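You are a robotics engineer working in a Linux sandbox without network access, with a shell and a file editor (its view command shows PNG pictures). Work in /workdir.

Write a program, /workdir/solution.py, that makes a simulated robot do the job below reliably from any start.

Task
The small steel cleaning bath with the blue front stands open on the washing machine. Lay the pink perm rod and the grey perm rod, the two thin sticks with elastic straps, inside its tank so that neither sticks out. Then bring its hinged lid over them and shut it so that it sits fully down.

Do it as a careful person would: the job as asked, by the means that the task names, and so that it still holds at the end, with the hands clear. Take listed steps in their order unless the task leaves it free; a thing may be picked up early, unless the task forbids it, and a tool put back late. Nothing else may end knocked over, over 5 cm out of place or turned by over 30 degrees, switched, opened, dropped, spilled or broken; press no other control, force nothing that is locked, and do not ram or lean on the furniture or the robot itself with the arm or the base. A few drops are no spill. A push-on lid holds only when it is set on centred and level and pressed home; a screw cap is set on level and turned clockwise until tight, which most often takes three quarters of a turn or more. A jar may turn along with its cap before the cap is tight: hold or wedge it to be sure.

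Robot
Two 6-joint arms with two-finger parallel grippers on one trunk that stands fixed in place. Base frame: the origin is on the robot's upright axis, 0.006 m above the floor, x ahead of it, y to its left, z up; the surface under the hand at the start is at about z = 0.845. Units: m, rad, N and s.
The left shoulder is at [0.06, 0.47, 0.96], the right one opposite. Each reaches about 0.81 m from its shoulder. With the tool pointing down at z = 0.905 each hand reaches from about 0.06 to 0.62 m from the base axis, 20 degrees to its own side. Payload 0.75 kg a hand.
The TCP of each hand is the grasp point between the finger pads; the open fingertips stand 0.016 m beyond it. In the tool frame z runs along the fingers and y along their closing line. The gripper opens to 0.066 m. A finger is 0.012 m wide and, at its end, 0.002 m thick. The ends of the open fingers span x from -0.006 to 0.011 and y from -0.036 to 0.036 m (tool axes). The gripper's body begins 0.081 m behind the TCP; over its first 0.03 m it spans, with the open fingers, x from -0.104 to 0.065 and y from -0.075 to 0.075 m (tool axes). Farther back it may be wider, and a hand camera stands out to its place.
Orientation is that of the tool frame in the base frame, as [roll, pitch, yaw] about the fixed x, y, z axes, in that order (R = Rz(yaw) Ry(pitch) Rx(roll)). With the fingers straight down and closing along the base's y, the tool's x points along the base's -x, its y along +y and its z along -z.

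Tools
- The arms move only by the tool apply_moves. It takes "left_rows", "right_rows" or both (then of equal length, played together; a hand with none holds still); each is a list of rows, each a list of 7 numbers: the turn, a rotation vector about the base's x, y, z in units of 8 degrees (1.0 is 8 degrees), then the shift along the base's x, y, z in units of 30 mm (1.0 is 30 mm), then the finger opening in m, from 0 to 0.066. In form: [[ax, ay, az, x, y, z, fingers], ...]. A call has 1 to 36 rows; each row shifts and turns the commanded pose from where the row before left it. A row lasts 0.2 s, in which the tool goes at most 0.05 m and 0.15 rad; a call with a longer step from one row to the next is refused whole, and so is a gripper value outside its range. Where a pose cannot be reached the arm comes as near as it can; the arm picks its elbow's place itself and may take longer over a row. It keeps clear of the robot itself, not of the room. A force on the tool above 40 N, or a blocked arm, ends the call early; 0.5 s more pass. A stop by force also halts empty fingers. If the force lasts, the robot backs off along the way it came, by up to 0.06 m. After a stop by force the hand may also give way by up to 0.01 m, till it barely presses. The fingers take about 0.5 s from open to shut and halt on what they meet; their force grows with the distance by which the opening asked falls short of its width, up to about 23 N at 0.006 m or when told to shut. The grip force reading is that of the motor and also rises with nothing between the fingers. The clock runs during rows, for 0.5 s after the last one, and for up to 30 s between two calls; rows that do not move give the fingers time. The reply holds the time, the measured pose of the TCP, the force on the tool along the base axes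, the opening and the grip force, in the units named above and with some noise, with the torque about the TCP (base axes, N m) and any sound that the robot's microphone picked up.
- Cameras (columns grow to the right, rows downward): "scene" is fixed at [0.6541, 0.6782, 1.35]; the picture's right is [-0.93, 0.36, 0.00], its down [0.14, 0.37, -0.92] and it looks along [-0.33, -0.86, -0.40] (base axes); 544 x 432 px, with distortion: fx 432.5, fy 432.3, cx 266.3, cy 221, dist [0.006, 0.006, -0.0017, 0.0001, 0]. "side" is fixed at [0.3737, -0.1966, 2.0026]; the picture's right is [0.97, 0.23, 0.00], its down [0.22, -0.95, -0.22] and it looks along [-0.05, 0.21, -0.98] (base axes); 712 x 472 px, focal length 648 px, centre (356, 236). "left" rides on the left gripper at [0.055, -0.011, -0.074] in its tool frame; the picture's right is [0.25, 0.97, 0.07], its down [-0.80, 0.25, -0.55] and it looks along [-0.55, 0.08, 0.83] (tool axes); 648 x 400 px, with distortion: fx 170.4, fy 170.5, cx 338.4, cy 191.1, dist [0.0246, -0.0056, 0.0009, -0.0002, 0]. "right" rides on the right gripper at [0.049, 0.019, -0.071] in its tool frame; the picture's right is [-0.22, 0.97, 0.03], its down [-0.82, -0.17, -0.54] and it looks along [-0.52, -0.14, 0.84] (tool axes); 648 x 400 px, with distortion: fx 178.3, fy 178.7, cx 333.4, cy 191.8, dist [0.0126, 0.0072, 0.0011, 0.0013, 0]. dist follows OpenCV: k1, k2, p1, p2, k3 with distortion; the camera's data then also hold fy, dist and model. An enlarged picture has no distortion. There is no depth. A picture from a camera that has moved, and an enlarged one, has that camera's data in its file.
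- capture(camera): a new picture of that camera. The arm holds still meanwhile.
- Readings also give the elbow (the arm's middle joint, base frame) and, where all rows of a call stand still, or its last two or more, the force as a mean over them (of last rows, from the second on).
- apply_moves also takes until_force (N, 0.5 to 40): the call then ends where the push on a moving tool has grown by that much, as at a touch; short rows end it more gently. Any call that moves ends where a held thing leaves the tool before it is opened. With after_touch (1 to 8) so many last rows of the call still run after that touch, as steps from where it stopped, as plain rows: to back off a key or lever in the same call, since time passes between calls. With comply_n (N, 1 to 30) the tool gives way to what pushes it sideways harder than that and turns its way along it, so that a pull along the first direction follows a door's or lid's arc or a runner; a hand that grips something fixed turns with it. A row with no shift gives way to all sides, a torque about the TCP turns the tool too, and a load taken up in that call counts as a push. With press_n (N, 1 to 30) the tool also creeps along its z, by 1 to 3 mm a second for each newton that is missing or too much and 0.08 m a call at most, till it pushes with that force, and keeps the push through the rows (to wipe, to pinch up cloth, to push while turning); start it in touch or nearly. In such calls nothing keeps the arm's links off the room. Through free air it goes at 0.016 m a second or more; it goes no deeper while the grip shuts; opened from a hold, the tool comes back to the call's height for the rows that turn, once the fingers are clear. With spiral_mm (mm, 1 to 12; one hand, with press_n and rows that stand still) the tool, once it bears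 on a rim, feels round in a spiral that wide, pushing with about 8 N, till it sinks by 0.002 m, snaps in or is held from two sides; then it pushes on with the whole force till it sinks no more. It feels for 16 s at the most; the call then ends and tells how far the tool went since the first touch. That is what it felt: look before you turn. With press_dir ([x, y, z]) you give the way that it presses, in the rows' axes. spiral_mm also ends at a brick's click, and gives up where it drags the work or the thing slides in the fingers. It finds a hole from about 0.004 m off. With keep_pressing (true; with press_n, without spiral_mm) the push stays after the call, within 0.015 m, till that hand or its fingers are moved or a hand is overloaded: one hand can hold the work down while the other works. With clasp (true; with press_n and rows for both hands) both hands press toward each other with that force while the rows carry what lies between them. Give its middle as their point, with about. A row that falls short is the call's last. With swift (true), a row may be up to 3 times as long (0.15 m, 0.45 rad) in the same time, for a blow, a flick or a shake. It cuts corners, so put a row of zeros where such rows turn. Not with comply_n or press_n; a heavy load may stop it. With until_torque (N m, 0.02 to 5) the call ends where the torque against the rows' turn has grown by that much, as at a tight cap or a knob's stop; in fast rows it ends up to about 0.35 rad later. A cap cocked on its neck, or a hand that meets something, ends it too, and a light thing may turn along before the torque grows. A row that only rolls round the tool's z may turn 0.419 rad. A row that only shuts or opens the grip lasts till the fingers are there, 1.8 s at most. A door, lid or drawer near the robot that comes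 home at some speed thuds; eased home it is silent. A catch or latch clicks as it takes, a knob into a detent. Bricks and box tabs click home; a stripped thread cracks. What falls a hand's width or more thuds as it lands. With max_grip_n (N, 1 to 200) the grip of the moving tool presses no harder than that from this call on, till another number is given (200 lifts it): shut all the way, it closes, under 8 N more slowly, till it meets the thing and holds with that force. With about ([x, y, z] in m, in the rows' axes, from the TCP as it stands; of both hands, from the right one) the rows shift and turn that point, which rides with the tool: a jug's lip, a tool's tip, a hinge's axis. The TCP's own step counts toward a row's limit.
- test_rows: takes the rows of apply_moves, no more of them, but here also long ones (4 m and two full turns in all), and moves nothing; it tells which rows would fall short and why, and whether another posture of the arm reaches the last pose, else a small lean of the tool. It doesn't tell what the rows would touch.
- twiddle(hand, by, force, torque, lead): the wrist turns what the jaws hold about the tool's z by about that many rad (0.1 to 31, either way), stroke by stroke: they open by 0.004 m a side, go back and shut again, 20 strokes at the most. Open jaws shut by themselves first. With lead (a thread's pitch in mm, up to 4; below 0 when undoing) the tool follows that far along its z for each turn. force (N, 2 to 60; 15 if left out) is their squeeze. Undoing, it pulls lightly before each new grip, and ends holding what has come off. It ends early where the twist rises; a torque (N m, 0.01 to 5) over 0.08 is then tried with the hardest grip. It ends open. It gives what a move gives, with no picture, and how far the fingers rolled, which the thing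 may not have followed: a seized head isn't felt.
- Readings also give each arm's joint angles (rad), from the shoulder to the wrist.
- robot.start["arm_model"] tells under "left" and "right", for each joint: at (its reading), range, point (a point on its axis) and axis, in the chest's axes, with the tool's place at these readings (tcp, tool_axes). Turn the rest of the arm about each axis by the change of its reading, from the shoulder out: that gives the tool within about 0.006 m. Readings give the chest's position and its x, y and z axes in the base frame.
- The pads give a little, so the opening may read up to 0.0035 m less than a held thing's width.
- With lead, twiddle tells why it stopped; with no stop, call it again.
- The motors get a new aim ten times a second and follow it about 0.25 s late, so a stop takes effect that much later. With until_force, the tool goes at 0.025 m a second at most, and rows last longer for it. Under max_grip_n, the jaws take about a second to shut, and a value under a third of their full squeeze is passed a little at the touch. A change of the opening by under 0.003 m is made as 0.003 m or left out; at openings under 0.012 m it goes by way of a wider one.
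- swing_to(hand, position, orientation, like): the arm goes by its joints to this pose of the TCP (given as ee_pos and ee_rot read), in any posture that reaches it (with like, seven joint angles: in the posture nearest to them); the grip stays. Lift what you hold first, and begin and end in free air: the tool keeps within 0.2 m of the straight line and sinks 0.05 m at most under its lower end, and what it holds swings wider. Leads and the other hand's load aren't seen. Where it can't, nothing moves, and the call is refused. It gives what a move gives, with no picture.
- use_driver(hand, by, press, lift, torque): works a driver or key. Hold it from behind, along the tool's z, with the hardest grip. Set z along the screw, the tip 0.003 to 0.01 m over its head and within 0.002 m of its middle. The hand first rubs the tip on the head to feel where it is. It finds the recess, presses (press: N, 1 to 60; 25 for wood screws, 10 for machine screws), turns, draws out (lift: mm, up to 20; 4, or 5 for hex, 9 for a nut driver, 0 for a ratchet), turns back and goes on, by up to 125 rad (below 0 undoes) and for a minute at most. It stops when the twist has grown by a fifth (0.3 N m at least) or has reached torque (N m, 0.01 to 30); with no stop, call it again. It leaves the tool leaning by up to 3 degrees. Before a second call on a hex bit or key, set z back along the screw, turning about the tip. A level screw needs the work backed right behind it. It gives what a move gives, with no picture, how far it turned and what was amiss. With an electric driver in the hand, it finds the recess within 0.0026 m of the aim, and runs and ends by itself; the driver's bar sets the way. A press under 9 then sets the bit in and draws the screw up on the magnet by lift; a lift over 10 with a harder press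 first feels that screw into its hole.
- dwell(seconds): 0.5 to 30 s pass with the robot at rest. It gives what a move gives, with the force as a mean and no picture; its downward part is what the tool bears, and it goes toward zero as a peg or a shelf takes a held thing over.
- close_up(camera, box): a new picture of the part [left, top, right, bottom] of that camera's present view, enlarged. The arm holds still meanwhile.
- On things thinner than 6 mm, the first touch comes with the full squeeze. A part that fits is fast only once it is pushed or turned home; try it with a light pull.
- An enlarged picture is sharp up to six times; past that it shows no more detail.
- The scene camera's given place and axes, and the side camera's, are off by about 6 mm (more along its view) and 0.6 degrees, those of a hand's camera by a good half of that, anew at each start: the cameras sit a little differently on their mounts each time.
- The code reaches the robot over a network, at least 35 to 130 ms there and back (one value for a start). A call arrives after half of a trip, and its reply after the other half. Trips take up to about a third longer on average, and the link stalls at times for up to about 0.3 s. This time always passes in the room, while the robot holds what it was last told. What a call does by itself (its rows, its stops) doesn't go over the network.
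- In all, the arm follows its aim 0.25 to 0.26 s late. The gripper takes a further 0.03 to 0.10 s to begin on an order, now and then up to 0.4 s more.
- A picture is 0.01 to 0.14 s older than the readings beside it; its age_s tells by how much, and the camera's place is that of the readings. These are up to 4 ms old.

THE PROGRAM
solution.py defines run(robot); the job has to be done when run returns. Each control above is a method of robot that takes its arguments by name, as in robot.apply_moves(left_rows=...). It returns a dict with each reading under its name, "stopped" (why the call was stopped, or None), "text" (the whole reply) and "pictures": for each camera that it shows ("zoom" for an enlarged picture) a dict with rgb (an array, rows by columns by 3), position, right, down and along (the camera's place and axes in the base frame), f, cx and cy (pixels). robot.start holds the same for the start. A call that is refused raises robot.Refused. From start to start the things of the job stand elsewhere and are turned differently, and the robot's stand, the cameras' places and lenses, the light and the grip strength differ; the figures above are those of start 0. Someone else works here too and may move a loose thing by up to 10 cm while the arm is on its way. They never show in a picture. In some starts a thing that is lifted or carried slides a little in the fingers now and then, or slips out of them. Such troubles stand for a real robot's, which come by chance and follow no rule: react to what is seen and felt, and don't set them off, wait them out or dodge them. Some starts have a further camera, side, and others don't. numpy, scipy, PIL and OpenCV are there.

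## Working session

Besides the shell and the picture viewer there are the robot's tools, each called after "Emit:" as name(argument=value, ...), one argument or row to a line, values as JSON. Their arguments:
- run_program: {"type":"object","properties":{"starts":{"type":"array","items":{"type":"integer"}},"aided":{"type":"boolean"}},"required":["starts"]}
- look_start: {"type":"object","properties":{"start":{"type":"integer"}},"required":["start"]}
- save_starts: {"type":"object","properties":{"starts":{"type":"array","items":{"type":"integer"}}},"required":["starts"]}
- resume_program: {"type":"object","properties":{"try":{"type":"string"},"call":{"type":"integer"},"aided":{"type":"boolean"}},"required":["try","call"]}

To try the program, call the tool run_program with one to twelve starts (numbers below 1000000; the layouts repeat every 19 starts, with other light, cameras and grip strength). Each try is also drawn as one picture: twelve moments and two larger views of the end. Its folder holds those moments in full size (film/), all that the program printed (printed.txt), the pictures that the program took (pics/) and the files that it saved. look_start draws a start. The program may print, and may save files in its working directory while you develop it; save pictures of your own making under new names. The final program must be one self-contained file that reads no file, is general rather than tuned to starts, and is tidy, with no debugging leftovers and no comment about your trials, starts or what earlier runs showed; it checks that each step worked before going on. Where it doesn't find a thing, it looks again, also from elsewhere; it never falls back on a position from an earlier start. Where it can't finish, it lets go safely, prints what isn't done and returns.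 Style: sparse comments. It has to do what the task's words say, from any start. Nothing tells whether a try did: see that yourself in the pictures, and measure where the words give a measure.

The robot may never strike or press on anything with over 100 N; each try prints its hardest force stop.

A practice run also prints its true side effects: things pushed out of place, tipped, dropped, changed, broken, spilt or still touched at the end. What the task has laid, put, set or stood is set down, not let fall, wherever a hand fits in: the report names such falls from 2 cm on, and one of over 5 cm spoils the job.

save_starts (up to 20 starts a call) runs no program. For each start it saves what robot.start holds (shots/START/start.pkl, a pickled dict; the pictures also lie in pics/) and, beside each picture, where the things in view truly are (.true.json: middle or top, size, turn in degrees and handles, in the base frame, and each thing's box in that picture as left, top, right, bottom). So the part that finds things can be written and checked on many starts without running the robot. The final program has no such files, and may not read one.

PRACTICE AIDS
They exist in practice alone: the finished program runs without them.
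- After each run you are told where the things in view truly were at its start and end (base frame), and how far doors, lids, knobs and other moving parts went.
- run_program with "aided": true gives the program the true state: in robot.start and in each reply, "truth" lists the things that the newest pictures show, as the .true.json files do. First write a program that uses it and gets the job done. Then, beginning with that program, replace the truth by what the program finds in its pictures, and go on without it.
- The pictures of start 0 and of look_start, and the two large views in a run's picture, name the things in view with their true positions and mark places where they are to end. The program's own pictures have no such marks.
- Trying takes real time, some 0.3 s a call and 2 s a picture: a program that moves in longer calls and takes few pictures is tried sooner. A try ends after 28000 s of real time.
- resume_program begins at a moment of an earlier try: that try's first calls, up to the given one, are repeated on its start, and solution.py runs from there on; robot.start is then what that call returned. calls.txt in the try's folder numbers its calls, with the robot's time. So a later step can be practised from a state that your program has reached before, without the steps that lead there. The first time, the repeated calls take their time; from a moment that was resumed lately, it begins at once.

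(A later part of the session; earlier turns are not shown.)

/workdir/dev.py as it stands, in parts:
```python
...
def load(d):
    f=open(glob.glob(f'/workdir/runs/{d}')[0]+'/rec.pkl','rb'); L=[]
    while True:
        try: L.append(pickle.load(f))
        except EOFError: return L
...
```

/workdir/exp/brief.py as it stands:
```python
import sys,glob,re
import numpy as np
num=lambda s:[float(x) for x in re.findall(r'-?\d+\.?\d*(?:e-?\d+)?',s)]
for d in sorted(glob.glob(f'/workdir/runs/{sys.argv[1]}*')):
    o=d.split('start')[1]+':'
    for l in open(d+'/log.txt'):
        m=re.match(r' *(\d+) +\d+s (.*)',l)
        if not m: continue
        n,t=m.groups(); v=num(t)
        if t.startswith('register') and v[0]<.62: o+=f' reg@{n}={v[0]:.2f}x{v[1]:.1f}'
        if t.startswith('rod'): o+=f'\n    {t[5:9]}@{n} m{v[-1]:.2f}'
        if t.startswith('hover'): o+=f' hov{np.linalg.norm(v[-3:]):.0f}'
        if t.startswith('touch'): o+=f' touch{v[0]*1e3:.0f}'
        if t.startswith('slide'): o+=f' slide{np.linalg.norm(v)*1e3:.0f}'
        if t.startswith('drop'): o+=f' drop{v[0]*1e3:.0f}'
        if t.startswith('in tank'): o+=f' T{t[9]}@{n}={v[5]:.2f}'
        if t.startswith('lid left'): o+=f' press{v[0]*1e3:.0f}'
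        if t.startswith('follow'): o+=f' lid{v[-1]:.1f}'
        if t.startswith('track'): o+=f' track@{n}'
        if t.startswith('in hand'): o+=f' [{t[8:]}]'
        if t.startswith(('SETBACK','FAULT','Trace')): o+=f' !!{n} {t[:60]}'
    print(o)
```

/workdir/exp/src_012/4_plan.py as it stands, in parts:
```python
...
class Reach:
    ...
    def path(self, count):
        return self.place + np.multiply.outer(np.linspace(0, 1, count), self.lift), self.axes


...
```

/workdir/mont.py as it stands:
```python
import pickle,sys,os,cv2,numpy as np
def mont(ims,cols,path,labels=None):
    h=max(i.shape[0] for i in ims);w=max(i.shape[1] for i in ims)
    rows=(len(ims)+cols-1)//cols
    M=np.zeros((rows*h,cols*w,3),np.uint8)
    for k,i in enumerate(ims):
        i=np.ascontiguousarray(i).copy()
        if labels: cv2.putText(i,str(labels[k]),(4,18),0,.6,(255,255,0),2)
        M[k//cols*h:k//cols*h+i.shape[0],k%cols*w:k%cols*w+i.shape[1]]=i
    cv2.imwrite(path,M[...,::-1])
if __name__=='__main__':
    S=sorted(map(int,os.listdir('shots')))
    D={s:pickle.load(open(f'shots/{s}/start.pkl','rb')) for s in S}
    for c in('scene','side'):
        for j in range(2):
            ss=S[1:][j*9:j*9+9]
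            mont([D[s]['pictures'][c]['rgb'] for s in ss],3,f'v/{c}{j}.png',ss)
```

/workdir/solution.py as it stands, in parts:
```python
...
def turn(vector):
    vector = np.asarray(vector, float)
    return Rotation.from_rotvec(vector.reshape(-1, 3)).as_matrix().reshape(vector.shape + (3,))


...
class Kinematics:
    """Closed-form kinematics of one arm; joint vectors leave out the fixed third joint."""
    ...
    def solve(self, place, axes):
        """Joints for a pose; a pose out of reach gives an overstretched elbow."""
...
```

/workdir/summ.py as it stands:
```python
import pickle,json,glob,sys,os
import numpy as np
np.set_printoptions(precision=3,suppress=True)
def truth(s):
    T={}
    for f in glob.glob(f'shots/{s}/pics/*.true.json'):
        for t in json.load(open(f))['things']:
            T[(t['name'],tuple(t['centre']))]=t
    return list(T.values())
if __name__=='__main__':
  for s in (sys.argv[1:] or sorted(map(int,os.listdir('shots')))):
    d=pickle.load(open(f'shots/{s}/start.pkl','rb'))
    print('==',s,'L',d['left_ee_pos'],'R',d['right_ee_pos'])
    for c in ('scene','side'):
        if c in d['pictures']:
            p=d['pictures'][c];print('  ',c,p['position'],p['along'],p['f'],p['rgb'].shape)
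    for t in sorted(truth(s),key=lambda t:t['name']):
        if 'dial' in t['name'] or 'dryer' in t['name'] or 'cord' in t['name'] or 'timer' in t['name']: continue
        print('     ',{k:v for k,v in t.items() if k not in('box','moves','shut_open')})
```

Emit:
run_program(
  starts=[987944,714594,100420,604056,949193,325863],
)

```text
start 987944: the program ran to its end; ended at 600 s after 264 calls; force stops 0; side effects: none; picture: runs/014_start987944/film.png
truly, at the start (base frame, m): perm rod middle [0.479, -0.167, 0.854], turned 180.0 degrees; ultrasonic bath middle [0.385, 0.02, 0.908], turned -83.0 degrees; perm rod middle [0.532, 0.329, 0.854], turned -101.0 degrees; ultrasonic bath lid middle [0.454, 0.029, 1.044], turned to 94.4 degrees (shut 0.0, open 100.0); ultrasonic bath timer middle [0.316, -0.039, 0.901], turned to 0.0 degrees (shut 0.0, open 240.0); ultrasonic bath cord middle [0.524, -0.099, 0.861]; washer program dial middle [0.247, 0.099, 0.773], turned to -0.0 degrees (shut 0.0, open 315.0); washer power button middle [0.256, -0.056, 0.757], slid to -0.0 (shut 0.0, open 0.002); washer start button middle [0.257, -0.161, 0.757], slid to -0.0 (shut 0.0, open 0.002); washer soap drawer middle [0.336, 0.28, 0.766], slid to 0.0 (shut 0.0, open 0.2)
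truly, at the end (base frame, m): perm rod middle [0.419, -0.018, 0.938], turned -102.0 degrees; ultrasonic bath middle [0.385, 0.02, 0.908], turned -83.0 degrees; perm rod middle [0.386, 0.044, 0.938], turned 45.0 degrees; ultrasonic bath lid middle [0.381, 0.02, 0.973], turned to -0.0 degrees (shut 0.0, open 100.0)
truly, parts that move: ultrasonic bath lid turns from 0 (shut) to 100 (open) degrees: 94.4 at the start, -0 to 94.4 on the way, -0 at the end; ultrasonic bath timer turns from 0 (shut) to 240 (open) degrees: 0 at the start, 0 to 0 on the way, 0 at the end; washer program dial turns from 0 (shut) to 315 (open) degrees: -0 at the start, -0 to -0 on the way, -0 at the end; washer power button slides from 0 (shut) to 2 (open) mm: -0 at the start, -0 to -0 on the way, -0 at the end; washer start button slides from 0 (shut) to 2 (open) mm: -0 at the start, -0 to -0 on the way, -0 at the end; washer soap drawer slides from 0 (shut) to 200 (open) mm: 0 at the start, 0 to 0 on the way, 0 at the end; tumble dryer water tank slides from 0 (shut) to 200 (open) mm: 0 at the start, 0 to 0 on the way, 0 at the end; tumble dryer program dial turns from 0 (shut) to 315 (open) degrees: -0 at the start, -0 to -0 on the way, -0 at the end
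Setback: the pink rod is not where it was
Setback: the grey rod is not where it was
Setback: the left arm was stopped: the thing left the tool
Both rods lie in the tank and the lid is shut.

start 714594: the program ran to its end; ended at 744 s after 314 calls; force stops 0; side effects: none; picture: runs/014_start714594/film.png
truly, at the start (base frame, m): perm rod middle [0.503, -0.12, 0.856], turned -157.0 degrees; ultrasonic bath middle [0.535, 0.034, 0.91], turned -120.0 degrees; perm rod middle [0.412, 0.283, 0.856], turned 151.0 degrees; ultrasonic bath lid middle [0.601, -0.004, 1.046], turned to 100.0 degrees (shut 0.0, open 100.0); ultrasonic bath timer middle [0.444, 0.03, 0.904], turned to 0.0 degrees (shut 0.0, open 240.0); tumble dryer water tank middle [0.382, -0.416, 0.767], slid to 0.0 (shut 0.0, open 0.2); tumble dryer program dial middle [0.314, -0.605, 0.775], turned to -0.0 degrees (shut 0.0, open 315.0); washer program dial middle [0.285, 0.034, 0.775], turned to -0.0 degrees (shut 0.0, open 315.0); washer soap drawer middle [0.362, 0.221, 0.768], slid to 0.0 (shut 0.0, open 0.2)
truly, at the end (base frame, m): perm rod middle [0.581, 0.034, 0.941], turned 62.0 degrees; ultrasonic bath middle [0.535, 0.034, 0.91], turned -120.0 degrees; perm rod middle [0.564, 0.037, 0.941], turned -119.0 degrees; ultrasonic bath lid middle [0.532, 0.036, 0.976], turned to -0.0 degrees (shut 0.0, open 100.0)
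truly, parts that move: ultrasonic bath lid turns from 0 (shut) to 100 (open) degrees: 100 at the start, -0 to 100 on the way, -0 at the end; ultrasonic bath timer turns from 0 (shut) to 240 (open) degrees: 0 at the start, 0 to 0 on the way, 0 at the end; tumble dryer water tank slides from 0 (shut) to 200 (open) mm: 0 at the start, 0 to 0 on the way, 0 at the end; tumble dryer program dial turns from 0 (shut) to 315 (open) degrees: -0 at the start, -0 to -0 on the way, -0 at the end; washer program dial turns from 0 (shut) to 315 (open) degrees: -0 at the start, -0 to -0 on the way, -0 at the end; washer soap drawer slides from 0 (shut) to 200 (open) mm: 0 at the start, 0 to 0 on the way, 0 at the end; washer power button slides from 0 (shut) to 2 (open) mm: -0 at the start, -0 to -0 on the way, -0 at the end; washer start button slides from 0 (shut) to 2 (open) mm: -0 at the start, -0 to -0 on the way, -0 at the end
Setback: the pink rod is not where it was
Setback: the left arm was stopped: the thing left the tool
Setback: the grey rod is not where it was
Both rods lie in the tank and the lid is shut.

start 100420: the program ran to its end; ended at 393 s after 174 calls; force stops 0; side effects: perm rod was dropped, not set down; perm rod was let fall 11 cm into its place; picture: runs/014_start100420/film.png
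truly, at the start (base frame, m): perm rod middle [0.395, -0.317, 0.852], turned -180.0 degrees; ultrasonic bath middle [0.355, 0.008, 0.906], turned -91.0 degrees; perm rod middle [0.59, 0.163, 0.852], turned 36.0 degrees; ultrasonic bath lid middle [0.426, 0.006, 1.043], turned to 95.5 degrees (shut 0.0, open 100.0); ultrasonic bath timer middle [0.278, -0.041, 0.9], turned to 0.0 degrees (shut 0.0, open 240.0); ultrasonic bath cord middle [0.514, -0.154, 0.861]; washer power button middle [0.275, -0.17, 0.756], slid to -0.0 (shut 0.0, open 0.002); washer program dial middle [0.279, -0.015, 0.772], turned to -0.0 degrees (shut 0.0, open 315.0); washer soap drawer middle [0.384, 0.158, 0.765], slid to 0.0 (shut 0.0, open 0.2); washer start button middle [0.267, -0.275, 0.756], slid to -0.0 (shut 0.0, open 0.002)
truly, at the end (base frame, m): perm rod middle [0.377, -0.023, 0.937], turned -92.0 degrees; ultrasonic bath middle [0.355, 0.008, 0.906], turned -91.0 degrees; perm rod middle [0.366, 0.048, 0.937], turned 21.0 degrees; ultrasonic bath lid middle [0.351, 0.008, 0.972], turned to -0.0 degrees (shut 0.0, open 100.0)
truly, parts that move: ultrasonic bath lid turns from 0 (shut) to 100 (open) degrees: 95.5 at the start, -0 to 95.6 on the way, -0 at the end; ultrasonic bath timer turns from 0 (shut) to 240 (open) degrees: 0 at the start, 0 to 0 on the way, 0 at the end; washer power button slides from 0 (shut) to 2 (open) mm: -0 at the start, -0 to -0 on the way, -0 at the end; washer program dial turns from 0 (shut) to 315 (open) degrees: -0 at the start, -0 to -0 on the way, -0 at the end; washer soap drawer slides from 0 (shut) to 200 (open) mm: 0 at the start, 0 to 0 on the way, 0 at the end; washer start button slides from 0 (shut) to 2 (open) mm: -0 at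 the start, -0 to -0 on the way, -0 at the end; tumble dryer water tank slides from 0 (shut) to 200 (open) mm: 0 at the start, 0 to 0 on the way, 0 at the end; tumble dryer program dial turns from 0 (shut) to 315 (open) degrees: -0 at the start, -0 to -0 on the way, -0 at the end
Setback: the pink rod is not where it was
Setback: the left arm was stopped: the thing left the tool
Both rods lie in the tank and the lid is shut.

start 604056: the program ran to its end; ended at 728 s after 239 calls; force stops 0; side effects: perm rod on the floor; picture: runs/014_start604056/film.png
truly, at the start (base frame, m): perm rod middle [0.565, -0.19, 0.848], turned 120.0 degrees; ultrasonic bath middle [0.518, 0.035, 0.902], turned -119.0 degrees; perm rod middle [0.476, 0.241, 0.848], turned 140.0 degrees; ultrasonic bath lid middle [0.585, -0.002, 1.038], turned to 100.0 degrees (shut 0.0, open 100.0); ultrasonic bath timer middle [0.427, 0.028, 0.896], turned to 0.0 degrees (shut 0.0, open 240.0); tumble dryer water tank middle [0.343, -0.418, 0.76], slid to 0.0 (shut 0.0, open 0.2); tumble dryer program dial middle [0.272, -0.606, 0.768], turned to -0.0 degrees (shut 0.0, open 315.0); washer program dial middle [0.254, 0.034, 0.768], turned to -0.0 degrees (shut 0.0, open 315.0); washer soap drawer middle [0.334, 0.22, 0.761], slid to 0.0 (shut 0.0, open 0.2)
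truly, at the end (base frame, m): ultrasonic bath middle [0.518, 0.035, 0.902], turned -119.0 degrees; perm rod middle [0.557, 0.04, 0.933], turned 49.0 degrees; ultrasonic bath lid middle [0.585, -0.002, 1.038], turned to 100.0 degrees (shut 0.0, open 100.0)
truly, parts that move: ultrasonic bath lid turns from 0 (shut) to 100 (open) degrees: 100 at the start, 100 to 100 on the way, 100 at the end; ultrasonic bath timer turns from 0 (shut) to 240 (open) degrees: 0 at the start, 0 to 0 on the way, 0 at the end; tumble dryer water tank slides from 0 (shut) to 200 (open) mm: 0 at the start, 0 to 0 on the way, 0 at the end; tumble dryer program dial turns from 0 (shut) to 315 (open) degrees: -0 at the start, -0 to -0 on the way, -0 at the end; washer program dial turns from 0 (shut) to 315 (open) degrees: -0 at the start, -0 to -0 on the way, -0 at the end; washer soap drawer slides from 0 (shut) to 200 (open) mm: 0 at the start, 0 to 0 on the way, 0 at the end; washer power button slides from 0 (shut) to 2 (open) mm: -0 at the start, -0 to -0 on the way, -0 at the end; washer start button slides from 0 (shut) to 2 (open) mm: -0 at the start, -0 to -0 on the way, -0 at the end
Setback: the pink rod is not where it was
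Setback: the right arm was stopped: the thing left the tool
Setback: the pink rod is not to be seen
Setback: the pink rod is not to be seen
Not done: the pink rod is not in the tank.
Not done: the lid is not fully shut.

start 949193: the program ran to its end; ended at 698 s after 322 calls; force stops 2, the hardest at 40 N; side effects: none; picture: runs/014_start949193/film.png
truly, at the start (base frame, m): perm rod middle [0.646, 0.201, 0.859], turned -83.0 degrees; ultrasonic bath middle [0.455, 0.004, 0.912], turned 3.0 degrees; perm rod middle [0.645, -0.245, 0.859], turned -31.0 degrees; ultrasonic bath lid middle [0.452, 0.073, 1.049], turned to 93.3 degrees (shut 0.0, open 100.0); ultrasonic bath cord middle [0.517, 0.142, 0.908]; tumble dryer water tank middle [0.383, -0.442, 0.77], slid to 0.0 (shut 0.0, open 0.2); tumble dryer program dial middle [0.284, -0.617, 0.778], turned to -0.0 degrees (shut 0.0, open 315.0); ultrasonic bath timer middle [0.508, -0.07, 0.906], turned to 0.0 degrees (shut 0.0, open 240.0); ultrasonic bath plug middle [0.551, 0.129, 0.87], turned -99.0 degrees; washer program dial middle [0.362, 0.018, 0.778], turned to -0.0 degrees (shut 0.0, open 315.0)
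truly, at the end (base frame, m): perm rod middle [0.451, 0.001, 0.943], turned -55.0 degrees; ultrasonic bath middle [0.454, 0.004, 0.912], turned 3.0 degrees; perm rod middle [0.506, 0.004, 0.943], turned 71.0 degrees; ultrasonic bath lid middle [0.455, 0.0, 0.978], turned to -0.0 degrees (shut 0.0, open 100.0)
truly, parts that move: ultrasonic bath lid turns from 0 (shut) to 100 (open) degrees: 93.3 at the start, -0 to 93.3 on the way, -0 at the end; tumble dryer water tank slides from 0 (shut) to 200 (open) mm: 0 at the start, 0 to 0 on the way, 0 at the end; tumble dryer program dial turns from 0 (shut) to 315 (open) degrees: -0 at the start, -0 to -0 on the way, -0 at the end; ultrasonic bath timer turns from 0 (shut) to 240 (open) degrees: 0 at the start, 0 to 0 on the way, 0 at the end; washer program dial turns from 0 (shut) to 315 (open) degrees: -0 at the start, -0 to -0 on the way, -0 at the end; washer soap drawer slides from 0 (shut) to 200 (open) mm: 0 at the start, 0 to 0 on the way, 0 at the end; washer power button slides from 0 (shut) to 2 (open) mm: -0 at the start, -0 to -0 on the way, -0 at the end; washer start button slides from 0 (shut) to 2 (open) mm: -0 at the start, -0 to -0 on the way, -0 at the end
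Setback: neither arm can take the pink rod to the tank
Setback: something is in the way of the left hand
Setback: something is in the way of the left hand
Setback: something is in the way of the left hand
Setback: the left arm was stopped: stopped in row 6 (left hand): the force on the tool passed its limit at 40 N (the readings are from after the stop); the commanded pose is now the measured one
Setback: the left arm was stopped: stopped in row 4 (left hand): the force on the tool passed its limit at 40 N (the readings are from after the stop); the commanded pose is now the measured one
Setback: the grey rod is not where it was
Setback: the right arm was stopped: the thing left the tool
Both rods lie in the tank and the lid is shut.

start 325863: the program ran to its end; ended at 510 s after 225 calls; force stops 0; side effects: perm rod was dropped, not set down; perm rod was let fall 8 cm into its place; picture: runs/014_start325863/film.png
truly, at the start (base frame, m): perm rod middle [0.598, 0.172, 0.865], turned -78.0 degrees; ultrasonic bath middle [0.457, 0.016, 0.919], turned 8.0 degrees; perm rod middle [0.394, -0.156, 0.865], turned 95.0 degrees; ultrasonic bath lid middle [0.447, 0.089, 1.055], turned to 96.9 degrees (shut 0.0, open 100.0); tumble dryer program dial middle [0.208, -0.545, 0.784], turned to -0.0 degrees (shut 0.0, open 315.0); tumble dryer water tank middle [0.312, -0.373, 0.776], slid to 0.0 (shut 0.0, open 0.2)
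truly, at the end (base frame, m): perm rod middle [0.446, 0.033, 0.949], turned -34.0 degrees; ultrasonic bath middle [0.457, 0.016, 0.919], turned 8.0 degrees; perm rod middle [0.506, 0.025, 0.949], turned 74.0 degrees; ultrasonic bath lid middle [0.458, 0.012, 0.984], turned to -0.0 degrees (shut 0.0, open 100.0)
truly, parts that move: ultrasonic bath lid turns from 0 (shut) to 100 (open) degrees: 96.9 at the start, -0 to 96.9 on the way, -0 at the end; tumble dryer program dial turns from 0 (shut) to 315 (open) degrees: -0 at the start, -0 to -0 on the way, -0 at the end; tumble dryer water tank slides from 0 (shut) to 200 (open) mm: 0 at the start, 0 to 0 on the way, 0 at the end; ultrasonic bath timer turns from 0 (shut) to 240 (open) degrees: 0 at the start, 0 to 0 on the way, 0 at the end; washer program dial turns from 0 (shut) to 315 (open) degrees: -0 at the start, -0 to -0 on the way, -0 at the end; washer start button slides from 0 (shut) to 2 (open) mm: -0 at the start, -0 to -0 on the way, -0 at the end; washer power button slides from 0 (shut) to 2 (open) mm: -0 at the start, -0 to -0 on the way, -0 at the end; washer soap drawer slides from 0 (shut) to 200 (open) mm: 0 at the start, 0 to 0 on the way, 0 at the end
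Setback: the pink rod is not where it was
Setback: the right arm was stopped: the thing left the tool
Both rods lie in the tank and the lid is shut.
```

```bash
cd /workdir && python exp/brief.py 014; grep -h "FAULT slip" runs/014*/log.txt; sed -n 1,200p runs/014_start949193/log.txt | cut -c1-190 | awk '$1<175' | grep -v -e zeros -e mugs
```

```text
100420: reg@16=0.54x0.9
    pink@23 m0.92 !!23 FAULT rod [0.09  0.025 0.   ] !!25 SETBACK the pink rod is not where it was lid95.7 reg@37=0.54x1.0
    pink@38 m0.91 hov7 touch5 track@59 drop-0 Tp@78=0.75
    grey@84 m0.80 !!84 FAULT rod [0.016 0.045 0.   ] hov36 hov3 touch-0 !!107 FAULT slip 30 31 [0.339 0.062 1.061] !!107 SETBACK the left arm was stopped: the thing left the tool lid95.7 Tg@119=0.43 Tg@119=0.43 Tg@119=0.42 Tg@119=0.35 Tg@122=0.48 Tp@123=0.77 lid46.8 press-3 lid0.4
325863:
    pink@17 m0.86 !!17 FAULT rod [0.006 0.045 0.   ] !!20 SETBACK the pink rod is not where it was lid97.6
    pink@33 m0.87 hov4 touch-4 drop1
    pink@82 m0.82 hov3 touch-0 !!103 FAULT slip 24 27 [ 0.416 -0.027  1.054] !!103 SETBACK the right arm was stopped: the thing left the tool lid97.6 Tp@115=0.71
    grey@127 m0.76 !!127 FAULT rod [ 0.036 -0.008  0.   ] hov36 hov1 touch-2 drop1 Tg@171=0.48 Tp@172=0.59 lid47.9 press-3 lid0.0
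604056:
    pink@25 m0.80 !!25 FAULT rod [-0.012 -0.052  0.   ] !!27 SETBACK the pink rod is not where it was lid100.5 reg@39=0.61x1.2
    pink@46 m0.80 hov3 touch-0 slide41 !!69 FAULT slip 6 27 [ 0.548 -0.232  0.992] !!69 SETBACK the right arm was stopped: the thing left the tool lid100.5 !!128 SETBACK the pink rod is not to be seen lid100.5 !!181 SETBACK the pink rod is not to be seen lid100.5
    grey@193 m0.76 !!193 FAULT rod [ 0.016 -0.009  0.   ] hov17 hov2 touch-8 drop1 Tg@238=0.50
714594:
    pink@23 m0.91 !!23 FAULT rod [-0.026 -0.048  0.   ] !!26 SETBACK the pink rod is not where it was lid100.1
    pink@46 m0.91 hov3 touch0 slide10 drop0
    pink@101 m0.85 hov9 hov0 touch5 !!124 FAULT slip 19 27 [0.47  0.094 1.02 ] !!124 SETBACK the left arm was stopped: the thing left the tool lid100.1 reg@150=0.61x2.4
    pink@151 m0.89 hov8 hov0 touch5 drop0 Tp@193=0.77 reg@198=0.58x1.7
    grey@202 m0.83 !!202 FAULT rod [-0.036 -0.009  0.   ] !!205 SETBACK the grey rod is not where it was lid100.1 reg@217=0.55x1.7
    grey@221 m0.84 hov4 touch3 drop1 Tg@261=0.47 Tp@262=0.80 lid44.2 press1 lid0.2
949193:
    pink@17 m0.91 !!17 FAULT rod [ 0.086 -0.03   0.   ] !!17 SETBACK neither arm can take the pink rod to the tank lid93.3
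    pink@30 m0.90 !!31 SETBACK something is in the way of the left hand lid93.8 reg@44=0.55x0.2
    pink@45 m0.72 !!46 SETBACK something is in the way of the left hand lid93.8 reg@59=0.35x0.2 reg@62=0.35x0.3 reg@65=0.33x0.2
    pink@66 m0.70 !!67 SETBACK something is in the way of the left hand lid93.8 reg@80=0.10x0.2 reg@83=0.51x0.1 reg@87=0.34x0.1
    pink@88 m0.74 !!90 SETBACK the left arm was stopped: stopped in row 6 (left han !!93 SETBACK the left arm was stopped: stopped in row 4 (left han lid93.8
    pink@106 m0.91 hov7 hov0 touch-1 drop-2 Tp@149=0.87 reg@154=0.43x0.7
    grey@155 m0.75 !!155 FAULT rod [0.083 0.033 0.   ] !!158 SETBACK the grey rod is not where it was lid92.9 reg@170=0.52x0.9
    grey@171 m0.76 hov15 hov2 touch-2 !!194 FAULT slip 5 36 [ 0.614 -0.233  0.961] !!194 SETBACK the right arm was stopped: the thing left the tool lid93.0 Tg@206=0.35 Tg@206=0.20 Tg@206=0.15 Tg@206=0.33 Tg@206=0.32 Tg@209=0.31 Tg@209=0.23 Tg@209=0.17 Tg@209=0.31 Tg@209=0.29 Tg@209=0.26 Tg@212=0.35 Tg@212=0.35 Tg@212=0.34 Tg@212=0.21 Tg@215=0.29 Tg@215=0.28 Tg@215=0.24 Tg@215=0.32 Tg@215=0.32 Tg@215=0.19 reg@220=0.48x0.6
    grey@221 m0.74 hov10 hov5 touch-2 drop7 Tg@267=0.52 Tp@268=0.66 lid48.0 press-1 lid0.1
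987944:
    pink@23 m0.89 !!23 FAULT rod [ 0.071 -0.033  0.   ] !!26 SETBACK the pink rod is not where it was lid94.5 reg@38=0.58x0.7
    pink@45 m0.89 hov5 touch-2 slide51 drop-3 Tp@92=0.78 reg@97=0.62x0.6
    grey@101 m0.73 !!101 FAULT rod [0.011 0.073 0.   ] !!103 SETBACK the grey rod is not where it was lid94.5 reg@115=0.62x0.5
    grey@119 m0.70 hov4 touch-2 !!140 FAULT slip 30 36 [0.405 0.207 1.071] !!140 SETBACK the left arm was stopped: the thing left the tool lid94.5 Tg@152=0.23 Tg@152=0.23 Tg@152=0.37 Tg@152=0.37 Tg@152=0.31 Tg@152=0.21 Tg@155=0.24 Tg@155=0.28 Tg@155=0.27 Tg@155=0.18 Tg@158=0.33 Tg@158=0.24 Tg@158=0.17 Tg@158=0.29 Tg@158=0.26 Tg@158=0.26 Tg@158=0.26 Tg@161=0.25 Tg@161=0.25 Tg@161=0.16 Tg@161=0.15 Tg@161=0.28 Tg@161=0.23 Tg@161=0.20 Tg@161=0.19
    grey@170 m0.75 hov2 touch-1 drop-1 Tg@209=0.53 Tp@210=0.53 lid44.1 press-1 lid0.0
107 386s FAULT slip 30 31 [0.339 0.062 1.061]
103 396s FAULT slip 24 27 [ 0.416 -0.027  1.054]
 69 245s FAULT slip 6 27 [ 0.548 -0.232  0.992]
124 463s FAULT slip 19 27 [0.47  0.094 1.02 ]
194 645s FAULT slip 5 36 [ 0.614 -0.233  0.961]
140 491s FAULT slip 30 36 [0.405 0.207 1.071]
  4  15s bath <bath [0.457 0.009 0.851] 2.8 lid 93.0> ((0.7211 3.717) (0.7502 3.795))
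 11  51s bath <bath [0.456 0.007 0.853] 2.9 lid 93.2> ((0.7903 3.716) (0.8059 3.798) (0.6946 2.998) (0.7799 3.497))
 14  65s spot side <pink [0.65  0.207 0.861] 97 h39.4 m0.89>
 16  74s register left 0.7147 0.6914 [0.062 0.689 1.015] [ 1.6 -0.9  3.6]
 17  77s spot left <pink [0.644 0.207 0.861] 98 h37.3 m0.93>
 17  77s cord 1169 0.08436
 17  77s rod <pink [0.648 0.207 0.861] 97 h39.4 m0.91>
 17  77s FAULT rod [ 0.086 -0.03   0.   ]
 17  77s SETBACK neither arm can take the pink rod to the tank
 23  92s watch 0.7396 3.798
 25  94s follow <bath [0.456 0.007 0.853] 2.8 lid 93.3>
 27  99s spot side <pink [0.65  0.209 0.861] 97 h37.1 m0.89>
 29 108s register left 0.735 0.6984 [ 0.353 -0.536 -0.185] [0.1 0.7 2.3]
 30 112s spot left <pink [0.647 0.206 0.861] 98 h39.0 m0.91>
 30 112s cord 967 0.08489
 30 112s rod <pink [0.649 0.208 0.861] 97 h37.1 m0.90>
 30 119s plan left 0.7151 4.712 <off 0 pitch -30> True 0.01074
 31 131s SETBACK something is in the way of the left hand
 37 139s watch 0.7416 3.798
 39 141s follow <bath [0.457 0.006 0.853] 2.8 lid 93.8>
 41 148s spot side <pink [0.65  0.207 0.861] 97 h38.8 m0.87>
 44 154s register left 0.5498 0.1715 [-0.372  0.129  0.055] [ 0.1 -0.9  1.9]
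 45 156s spot left <pink [0.643 0.207 0.861] 98 h37.7 m0.57>
 45 156s cord 1156 0.08389
 45 156s rod <pink [0.649 0.207 0.861] 97 h38.8 m0.72>
 45 171s plan left 0.7214 4.809 <off 1 pitch -30> True 0.01119
 46 185s SETBACK something is in the way of the left hand
 52 192s watch 0.7582 3.798
 54 194s follow <bath [0.457 0.006 0.853] 2.9 lid 93.8>
 56 198s spot side <pink [0.65  0.207 0.861] 97 h38.8 m0.88>
 59 204s register left 0.355 0.1927 [ 0.044  0.171 -0.697] [-3.7  0.1  2. ]
 60 206s spot left <pink [0.643 0.206 0.861] 98 h37.2 m0.51>
 60 206s cord 731 0.07406
 62 211s register left 0.3494 0.2649 [-0.323  0.436 -0.212] [-1.3  0.4  3.2]
 63 212s spot left <pink [0.641 0.207 0.861] 98 h37.0 m0.42>
 63 212s cord 1171 0.07808
 65 216s register left 0.3282 0.2179 [-0.765  0.24   0.4  ] [ 3.8 -2.3  2.7]
 66 219s spot left <pink [0.64  0.202 0.861] 98 h32.3 m0.43>
 66 219s cord 1221 0.07808
 66 219s rod <pink [0.649 0.207 0.861] 97 h38.8 m0.70>
 66 233s plan left 0.8994 5.27 <off -8 pitch -39> True 0.01129
 67 248s SETBACK something is in the way of the left hand
 73 255s watch 0.757 3.798
 75 256s follow <bath [0.457 0.005 0.853] 2.9 lid 93.8>
 77 261s spot side <pink [0.65  0.209 0.861] 97 h37.1 m0.88>
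 80 267s register left 0.1012 0.2206 [-4.6  1.3 -1.2] [-7.3 -4.  20.5]
 81 270s spot left <pink [0.645 0.202 0.861] 98 h36.5 m0.60>
 81 270s cord 128 0.02701
 83 275s register left 0.5117 0.05822 [-0.335  0.027  0.073] [ 0.219 -0.276  1.316]
 84 277s spot left <pink [0.644 0.207 0.861] 98 h36.7 m0.40>
 84 277s cord 181 0.02701
 87 282s register left 0.3362 0.05153 [ 0.072 -0.072  0.108] [ 0.462 -0.003 -0.333]
 88 284s spot left <pink [0.645 0.204 0.861] 98 h40.8 m0.47>
 88 285s cord 216 0.02701
 88 285s rod <pink [0.649 0.209 0.861] 97 h37.1 m0.74>
 88 299s plan left 3.914 8.532 <off 9 pitch 14> True 0.009497
 90 314s SETBACK the left arm was stopped: stopped in row 6 (left hand): the force on the tool passed its limit at 40 N (the readings are from after the stop); the commanded pose is now the 
 93 319s SETBACK the left arm was stopped: stopped in row 4 (left hand): the force on the tool passed its limit at 40 N (the readings are from after the stop); the commanded pose is now the 
 99 333s watch 0.7349 3.798
101 335s follow <bath [0.456 0.007 0.853] 2.8 lid 93.8>
103 339s spot side <pink [0.65  0.206 0.861] 97 h39.4 m0.90>
105 349s register left 0.6737 0.7189 [-0.681 -0.406 -0.076] [ 0.7  0.2 -3.7]
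106 352s spot left <pink [0.648 0.201 0.861] 98 h37.2 m0.93>
106 352s cord 1097 0.08436
106 352s rod <pink [0.649 0.204 0.861] 97 h39.4 m0.91>
106 366s plan left 0.7473 4.926 <off 0 pitch -30> True 0.0107
109 389s spot left <pink [0.644 0.209 0.861] 98 h37.9 m0.86>
109 389s hover off [-5.3  4.8  0. ] 0.5944 lean 14 fix [ 5.3 -4.8  0. ]
111 393s spot left <pink [0.649 0.204 0.861] 98 h37.7 m0.87>
111 393s hover off [-0.4   0.15  0.  ] -0.1848 lean 14 fix [ 0.4  -0.15  0.  ]
112 395s watch 0.7336 3.798
122 410s touch -0.001252
123 412s gap 0.0133
129 437s register left 0.8112 1.2 [ 0.138  0.521 -0.604] [ 5.3 -1.7  3.6]
130 438s watch 0.7093 3.683
132 448s register left 0.8028 1.243 [0.136 0.247 0.002] [ 0.652  0.175 -1.306]
142 473s drop left -0.00242 [ 0.3  0.8 -2.4] gap 0.0115
149 490s register left 0.8739 1.399 [-0.306 -0.022 -0.008] [ 0.959  0.65  -0.439]
149 490s in tank <pink [0.453 0.002 0.945] 126 h37.3 m0.87> [0.451 0.005 0.945]
152 507s spot side <grey [ 0.649 -0.244  0.861] 149 h39.5 m0.90>
154 518s register right 0.435 0.7153 [-0.1  2.   3.4] [-14.5   1.9  -1.8]
155 520s spot right <grey [ 0.637 -0.241  0.861] 149 h38.1 m0.60>
155 520s cord 22 0.09554
155 520s rod <grey [ 0.648 -0.243  0.861] 149 h39.5 m0.75>
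155 520s FAULT rod [0.083 0.033 0.   ]
155 525s plan right 1.856 3.381 <off -27 pitch -42> True 0.0187
158 542s SETBACK the grey rod is not where it was
164 559s watch 0.723 3.798
166 561s follow <bath [0.456 0.007 0.853] 2.7 lid 92.9>
168 568s spot side <grey [ 0.649 -0.244  0.861] 150 h39.6 m0.89>
170 579s register right 0.5171 0.8632 [-0.703 -0.974 -0.365] [ 2.8 -0.4  0.6]
171 581s spot right <grey [ 0.638 -0.24   0.861] 149 h38.4 m0.62>
171 581s cord 1 1
171 581s rod <grey [ 0.648 -0.243  0.861] 150 h39.6 m0.76>
171 585s plan right 0.3246 1.53 <off -9 pitch 30> True 0.01952
173 599s spot right <grey [ 0.638 -0.254  0.861] 149 h37.4 m0.74>
173 599s hover off [-10.5 -10.5   0. ] -0.8179 lean -7 fix [10.5 10.4  2.3]
```

View /workdir/runs/014_start949193/film.png

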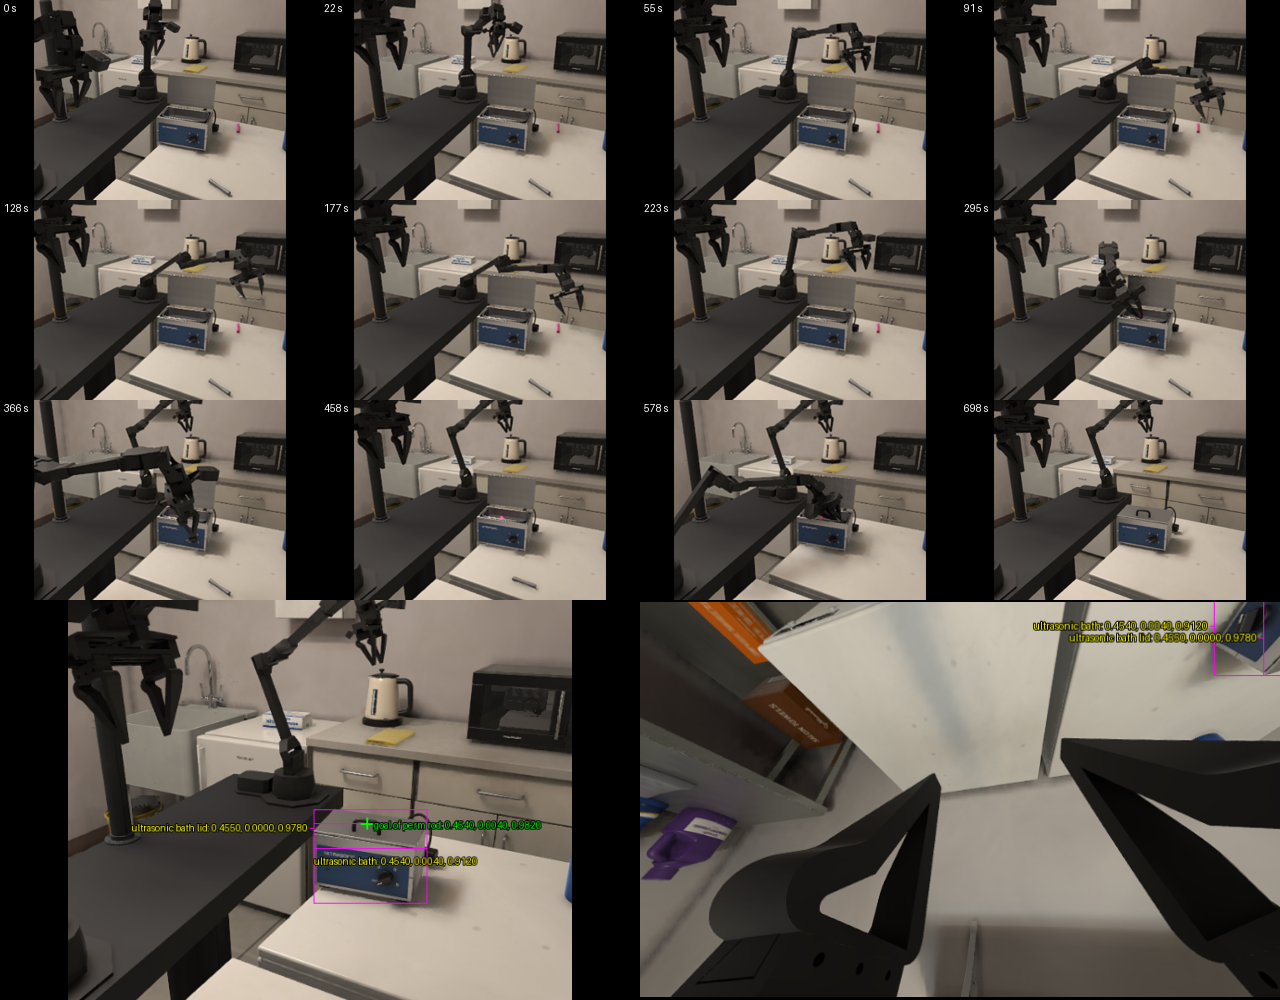

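```bash
cd /workdir && cat exp/trace.py; python exp/trace.py 014_start949193 14-50 | cut -c1-220
```

```text
import sys; sys.path.insert(0,'/workdir')
from dev import *
# trace.py run a-b a-b ...
L=load(sys.argv[1])
for r in sys.argv[2:]:
  a,b=map(int,r.split('-')); last={}
  for n in range(1,b+1):
    name,k,o=L[n]
    if name!='apply_moves': continue
    s=[x for x in k if x.endswith('rows')][0][:-5]; R=np.array(k[s+'_rows']); p=np.array(o[s+'_ee_pos'])
    if n>=a: print(n,s[0],len(R),'cmd',np.round(R[:,3:6].sum(0)*30,1),'moved',np.round((p-last.get(s,p))*1e3,1),'F',np.round(o[s+'_contact_force']),'gap %.1f'%(o[s+'_finger_gap']*1e3),o['stopped'] or '',[l for l in o['text'].split('\n') if 'sound' in l or 'heard' in l] or '')
    last[s]=p
  print()
15 l 27 cmd [ 220.1 -179.  -157.3] moved [ 213.2 -175.3 -158.8] F [-19.   8. -10.] gap 66.1  
18 l 3 cmd [-1.9  1.6 13.1] moved [-0.8  0.2 14.2] F [-20.   7. -13.] gap 66.1  
19 l 4 cmd [-3.4  3.9 16.3] moved [-4.8  1.5 16.1] F [-20.   6. -16.] gap 66.1  
20 l 4 cmd [-2.8  4.2 26.4] moved [-1.8  3.7 26.7] F [-23.   7. -17.] gap 66.1  
21 l 5 cmd [-6.   2.3 30.2] moved [-4.   1.9 32.1] F [-6.  1. -2.] gap 66.1  
22 l 27 cmd [-207.9  174.8   70.1] moved [-202.8  176.    72.9] F [10. -2. 14.] gap 66.1  
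28 l 27 cmd [ 234.2 -165.2 -159.8] moved [ 227.7 -162.8 -162.6] F [-7.  2. -1.] gap 66.1  
31 l 27 cmd [ 165.6 -122.7 -189.5] moved [ 154.  -121.3 -169.8] F [-12.   3.   1.] gap 66.1  
32 l 4 cmd [-6.   6.2 38.6] moved [-5.7  5.4 26.8] F [-5.  0. -2.] gap 66.1  
33 l 3 cmd [-3.5  3.7 10.4] moved [-1.3  5.3 -2.9] F [15. -4. -3.] gap 66.1  
34 l 4 cmd [-5.7  5.3 27. ] moved [-8.8  2.5 48.2] F [-6.  1.  1.] gap 66.1  
35 l 4 cmd [-6.4 11.1 23. ] moved [-5.1 12.  22.8] F [-7.  1.  0.] gap 66.1  
36 l 28 cmd [-378.4  260.9  249.9] moved [-0.4 -0.1  2.7] F [-6.  1.  1.] gap 66.1  
42 l 36 cmd [ 261.9 -199.3 -172. ] moved [-0.2  0.1  0.6] F [-6.  1.  2.] gap 66.1  
43 l 7 cmd [-32.2  27.8  23.3] moved [-26.9  30.6   3.5] F [34. -9.  7.] gap 66.1  
46 l 32 cmd [  94.6  -90.3 -197.8] moved [ 20.7 -10.6  10.1] F [-10.   3.  -1.] gap 66.1  
47 l 10 cmd [ 25.2  18.6 115.6] moved [-0.5 -0.6  1.3] F [-6.  2.  2.] gap 66.1  
48 l 4 cmd [-5.9  9.9 25. ] moved [ 0.3 -0.4 -1.8] F [-10.   2.  -1.] gap 66.1  
49 l 7 cmd [-15.6  18.3  72.4] moved [0.  0.6 1.8] F [-7.  0.  0.] gap 66.1  
50 l 10 cmd [-13.5  11.4  35.2] moved [ 2.4 -0.5 -3.4] F [-0. -1.  2.] gap 66.1  
```

```bash
cd /workdir && python - <<'E'
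from dev import *
L=load('014_start949193')
for n in (28,31,32,33,34,35,36,42,43,46):
    name,k,o=L[n]
    print(n,np.round(o['left_joint angles'],2),np.round(o['left_ee_pos'],3),o['stopped'],'|',[l for l in o['text'].split('\n') if not l.startswith(('left_','right_','chest','clock'))])
print(L[31][2].keys())
E
```

```text
28 [ 0.26  0.31  0.    1.05  0.13  1.45 -0.3 ] [0.543 0.314 1.102] None | ["left joints allow a turn about the tool's z of: [2.618, -3.316]"]
31 [ 0.3   1.13  0.    0.26  0.4   1.22 -1.4 ] [0.697 0.193 0.932] None | ['left hand out of reach, approached as far as the arm can: row 26 (row 26: the arm is stretched; short by 0.027 m and 0.087 rad)', "left joints allow a turn about the tool's z of: [1.571, -4.363]"]
32 [ 0.3   1.1   0.    0.23  0.4   1.28 -1.38] [0.692 0.199 0.959] None | ["left joints allow a turn about the tool's z of: [0.175, 0.0]"]
33 [ 0.29  1.08  0.    0.26  0.39  1.28 -1.37] [0.69  0.204 0.956] None | ["left joints allow a turn about the tool's z of: [1.571, -4.363]"]
34 [ 0.29  1.02  0.    0.22  0.4   1.35 -1.35] [0.681 0.206 1.004] None | ["left joints allow a turn about the tool's z of: [0.0, -0.349]"]
35 [ 0.27  0.98  0.    0.23  0.39  1.38 -1.35] [0.676 0.218 1.027] None | ["left joints allow a turn about the tool's z of: [0.0, 0.0]"]
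36 [ 0.27  0.98  0.    0.22  0.39  1.39 -1.35] [0.676 0.218 1.029] None | ['left hand out of reach, approached as far as the arm can: row 1 (row 1: the arm is stretched; short by 0.022 m and 0.035 rad)', "left joints allow a turn about the tool's z of: [1.745, -4.363]"]
42 [ 0.27  0.98  0.    0.22  0.39  1.39 -1.35] [0.676 0.218 1.03 ] None | ['left hand out of reach, approached as far as the arm can: row 1 (row 1: the arm is stretched; short by 0.029 m and 0.105 rad)', "left joints allow a turn about the tool's z of: [1.571, -4.363]"]
43 [ 0.28  0.72  0.    0.66  0.27  1.29 -1.08] [0.649 0.249 1.034] None | ["left joints allow a turn about the tool's z of: [1.92, -4.014]"]
46 [ 0.27  0.92  0.    0.28  0.31  1.43 -1.22] [0.67  0.238 1.044] None | ['left hand out of reach, approached as far as the arm can: row 2 (row 2: the arm is stretched; short by 0.014 m and 0.07 rad)', "left joints allow a turn about the tool's z of: [1.745, -4.189]"]
dict_keys(['stopped', 'text', 'clock', 'left_ee_pos', 'left_ee_rot', 'left_contact_force', 'left_wrist_torque', 'left_finger_gap', 'left_finger_force', 'left_joint angles', 'left_elbow', 'left hand out of reach, approached as far as the arm can', 'right_ee_pos', 'right_ee_rot', 'right_contact_force', 'right_wrist_torque', 'right_finger_gap', 'right_finger_force', 'right_joint angles', 'right_elbow', "left joints allow a turn about the tool's z of", 'chest position', 'chest axes', 'pictures'])
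```

```bash
cd /workdir && grep zeros runs/014_start949193/log.txt | head -8; python - <<'E'
from dev import *
import solution as S
L=load('014_start949193')
st=L[0][2]; K=S.Kinematics(st['arm_model']['left'],st['chest position']); print(K.kink,K.upper,K.fore,K.hand,K.low,K.high)
for n in (107,108,110,113,116,120,122,123):
    name,k,o=L[n]
    if name=='apply_moves': print(n,np.round(o['left_joint angles'],2),np.round(o['left_ee_pos'],3),o['stopped'],'|',[l for l in o['text'].split('\n') if not l.startswith(('left_','right_','chest','clock'))])
from scipy.spatial.transform import Rotation as R
p=np.array(st['left_ee_pos']); A=R.from_euler('xyz',st['left_ee_rot']).as_matrix()
for n in range(1,32):
    name,k,o=L[n]
    if name=='apply_moves' and 'left_rows' in k:
        for i,r in enumerate(k['left_rows']):
            p=p+np.array(r[3:6])*.03; A=S.turn(np.array(r[:3])*np.radians(8))@A
            if n==31 and i>15: print(i+1,p.round(3),K.solve(p,A).round(2))
E
grep -l "out of reach" runs/*/calls.txt; head -c 600 runs/014_start949193/calls.txt
```

```text
 16  74s zeros [-0.3 -0.1 -0.1  2.5 -0.7 -1.5] [3.6 8.  0.7]
 29 108s zeros [-0.2 -0.1 -0.2  2.4 -0.8 -1.6] [3.4 8.7 0.6]
105 349s zeros [-0.1 -0.1 -0.2  2.5 -0.9 -1.5] [ 3.9  9.8 -0.1]
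129 437s zeros [-0.2 -0.2 -0.1  2.4 -0.9 -1.7] [4.9 7.7 0.8]
132 448s zeros [-0.3 -0.2 -0.   2.6 -0.9 -1.9] [5.3 7.2 1. ]
149 490s zeros [-0.3 -0.2  0.   2.6 -0.9 -2. ] [5.7 7.2 0.8]
206 677s zeros [-0.5 -0.1  0.1  2.8 -1.2 -2.2] [3.8 6.8 1.8]
209 701s zeros [ 0.6  0.1  0.1 -3.6  0.8 -0.6] [-2.3  6.5 -0.1]
0.19587120762929972 0.30586207676009786 0.3000182827762335 0.19971702481260833 [-3.054 -1.815  0.035 -3.054 -1.833 -3.054] [3.054 1.222 3.107 3.054 2.199 3.054]
107 [ 0.3   0.76  0.    0.99  0.42  1.03 -1.34] [0.63  0.219 0.913] None | ["left joints allow a turn about the tool's z of: [1.571, -4.363]", 'stops so far: 2, the hardest at 40 N']
108 [ 0.32  0.77  0.    0.96  0.39  1.03 -1.33] [0.632 0.212 0.916] None | ["left joints allow a turn about the tool's z of: [1.745, -4.363]", 'stops so far: 2, the hardest at 40 N']
110 [ 0.31  0.74  0.    1.01  0.39  1.01 -1.33] [0.628 0.219 0.916] None | ["left joints allow a turn about the tool's z of: [1.745, -4.363]", 'stops so far: 2, the hardest at 40 N']
113 [ 0.31  0.74  0.    1.01  0.39  1.01 -1.33] [0.628 0.219 0.916] None | ["left joints allow a turn about the tool's z of: [1.745, -4.363]", 'stops so far: 2, the hardest at 40 N']
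116 [ 0.32  0.8   0.    1.02  0.42  0.94 -1.36] [0.631 0.21  0.878] None | ["left joints allow a turn about the tool's z of: [1.571, -4.363]", 'stops so far: 2, the hardest at 40 N']
120 [ 0.32  0.83  0.    1.01  0.42  0.92 -1.37] [0.636 0.208 0.868] None | ["left joints allow a turn about the tool's z of: [1.571, -4.363]", 'stops so far: 2, the hardest at 40 N']
122 [ 0.32  0.83  0.    1.01  0.42  0.92 -1.36] [0.636 0.208 0.868] None | ["left joints allow a turn about the tool's z of: [1.571, -4.363]", 'stops so far: 2, the hardest at 40 N']
123 [ 0.33  0.83  0.    1.01  0.42  0.92 -1.36] [0.633 0.206 0.865] None | ["left joints allow a turn about the tool's z of: [1.571, -4.363]", 'stops so far: 2, the hardest at 40 N']
17 [0.627 0.233 1.026] [ 0.29  0.6   0.91  0.37  1.14 -1.  ]
18 [0.633 0.228 1.02 ] [ 0.29  0.63  0.89  0.39  1.13 -1.05]
19 [0.64  0.222 1.013] [ 0.29  0.66  0.86  0.4   1.11 -1.1 ]
20 [0.649 0.217 1.005] [ 0.29  0.7   0.82  0.42  1.1  -1.15]
21 [0.658 0.211 0.997] [ 0.3   0.75  0.77  0.42  1.09 -1.2 ]
22 [0.668 0.205 0.986] [ 0.3   0.81  0.7   0.43  1.09 -1.25]
23 [0.68  0.2   0.973] [ 0.3   0.88  0.61  0.42  1.1  -1.3 ]
24 [0.691 0.195 0.957] [ 0.31  0.98  0.49  0.41  1.12 -1.35]
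25 [0.702 0.19  0.937] [ 0.31  1.1   0.32  0.39  1.15 -1.4 ]
26 [0.71  0.187 0.911] [ 0.32  1.2   0.19  0.36  1.16 -1.47]
27 [0.71  0.187 0.911] [ 0.32  1.2   0.19  0.36  1.16 -1.47]
1 4.0 s apply_moves
2 8.1 s apply_moves
3 8.2 s capture
4 8.4 s capture
5 14.6 s close_up
6 14.9 s close_up
7 21.7 s apply_moves
8 21.9 s capture
9 28.8 s apply_moves
10 35.4 s apply_moves
11 35.6 s close_up
12 45.9 s apply_moves
13 46.1 s capture
14 46.9 s close_up
15 54.5 s apply_moves
16 54.7 s capture
17 55.6 s close_up
18 58.4 s apply_moves
19 59.8 s apply_moves
20 61.2 s apply_moves
21 63.0 s apply_moves
22 69.6 s apply_moves
23 69.8 s close_up
24 70.0 s close_up
25 70.3 s close_up
26 70.6 s capture
27 71.6 s close_up
28 79.0 s apply_moves
29 79.2 s capture
30 80.0 s close_up
31 91.3 s a
```

```bash
cd /workdir && python - <<'E'
from dev import *
import glob,collections,re,os
C=collections.Counter()
for d in sorted(glob.glob('runs/01[1-4]*')):
    for name,k,o in load(os.path.basename(d))[1:]:
        if name=='apply_moves':
            for l in o['text'].split('\n'):
                if not l.startswith(('left_','right_','chest','clock')) and 'allow a turn' not in l: C[(d[5:],re.sub(r'[\d.]+','#',l)[:110])]+=1
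for k,v in C.items(): print(v,k)
E
```

```text
1 ('011_start11', 'heard: thud')
1 ('011_start15', 'heard: thud')
1 ('011_start3', 'heard: thud')
372 ('011_start7', 'stops so far: #, the hardest at # N')
1 ('011_start7', 'stopped in row # (right hand): the force on the tool passed its limit at # N (the readings are from after the ')
1 ('012_start12', 'heard: thud')
1 ('012_start16', 'heard: thud')
1 ('012_start25', 'heard: thud')
1 ('012_start9', 'heard: thud')
1 ('013_start318159', 'heard: thud')
1 ('013_start446527', 'heard: thud')
1 ('013_start579887', 'heard: thud')
1 ('013_start775714', 'heard: thud')
1 ('014_start100420', 'heard: thud')
1 ('014_start604056', 'heard: thud, thud')
1 ('014_start604056', 'heard: thud')
1 ('014_start714594', 'heard: thud')
22 ('014_start949193', 'left hand out of reach, approached as far as the arm can: row # (row #: the arm is stretched; short by # m and')
174 ('014_start949193', 'stops so far: #, the hardest at # N')
2 ('014_start949193', 'stopped in row # (left hand): the force on the tool passed its limit at # N (the readings are from after the s')
1 ('014_start949193', 'heard: thud')
2 ('014_start987944', 'heard: thud')
```

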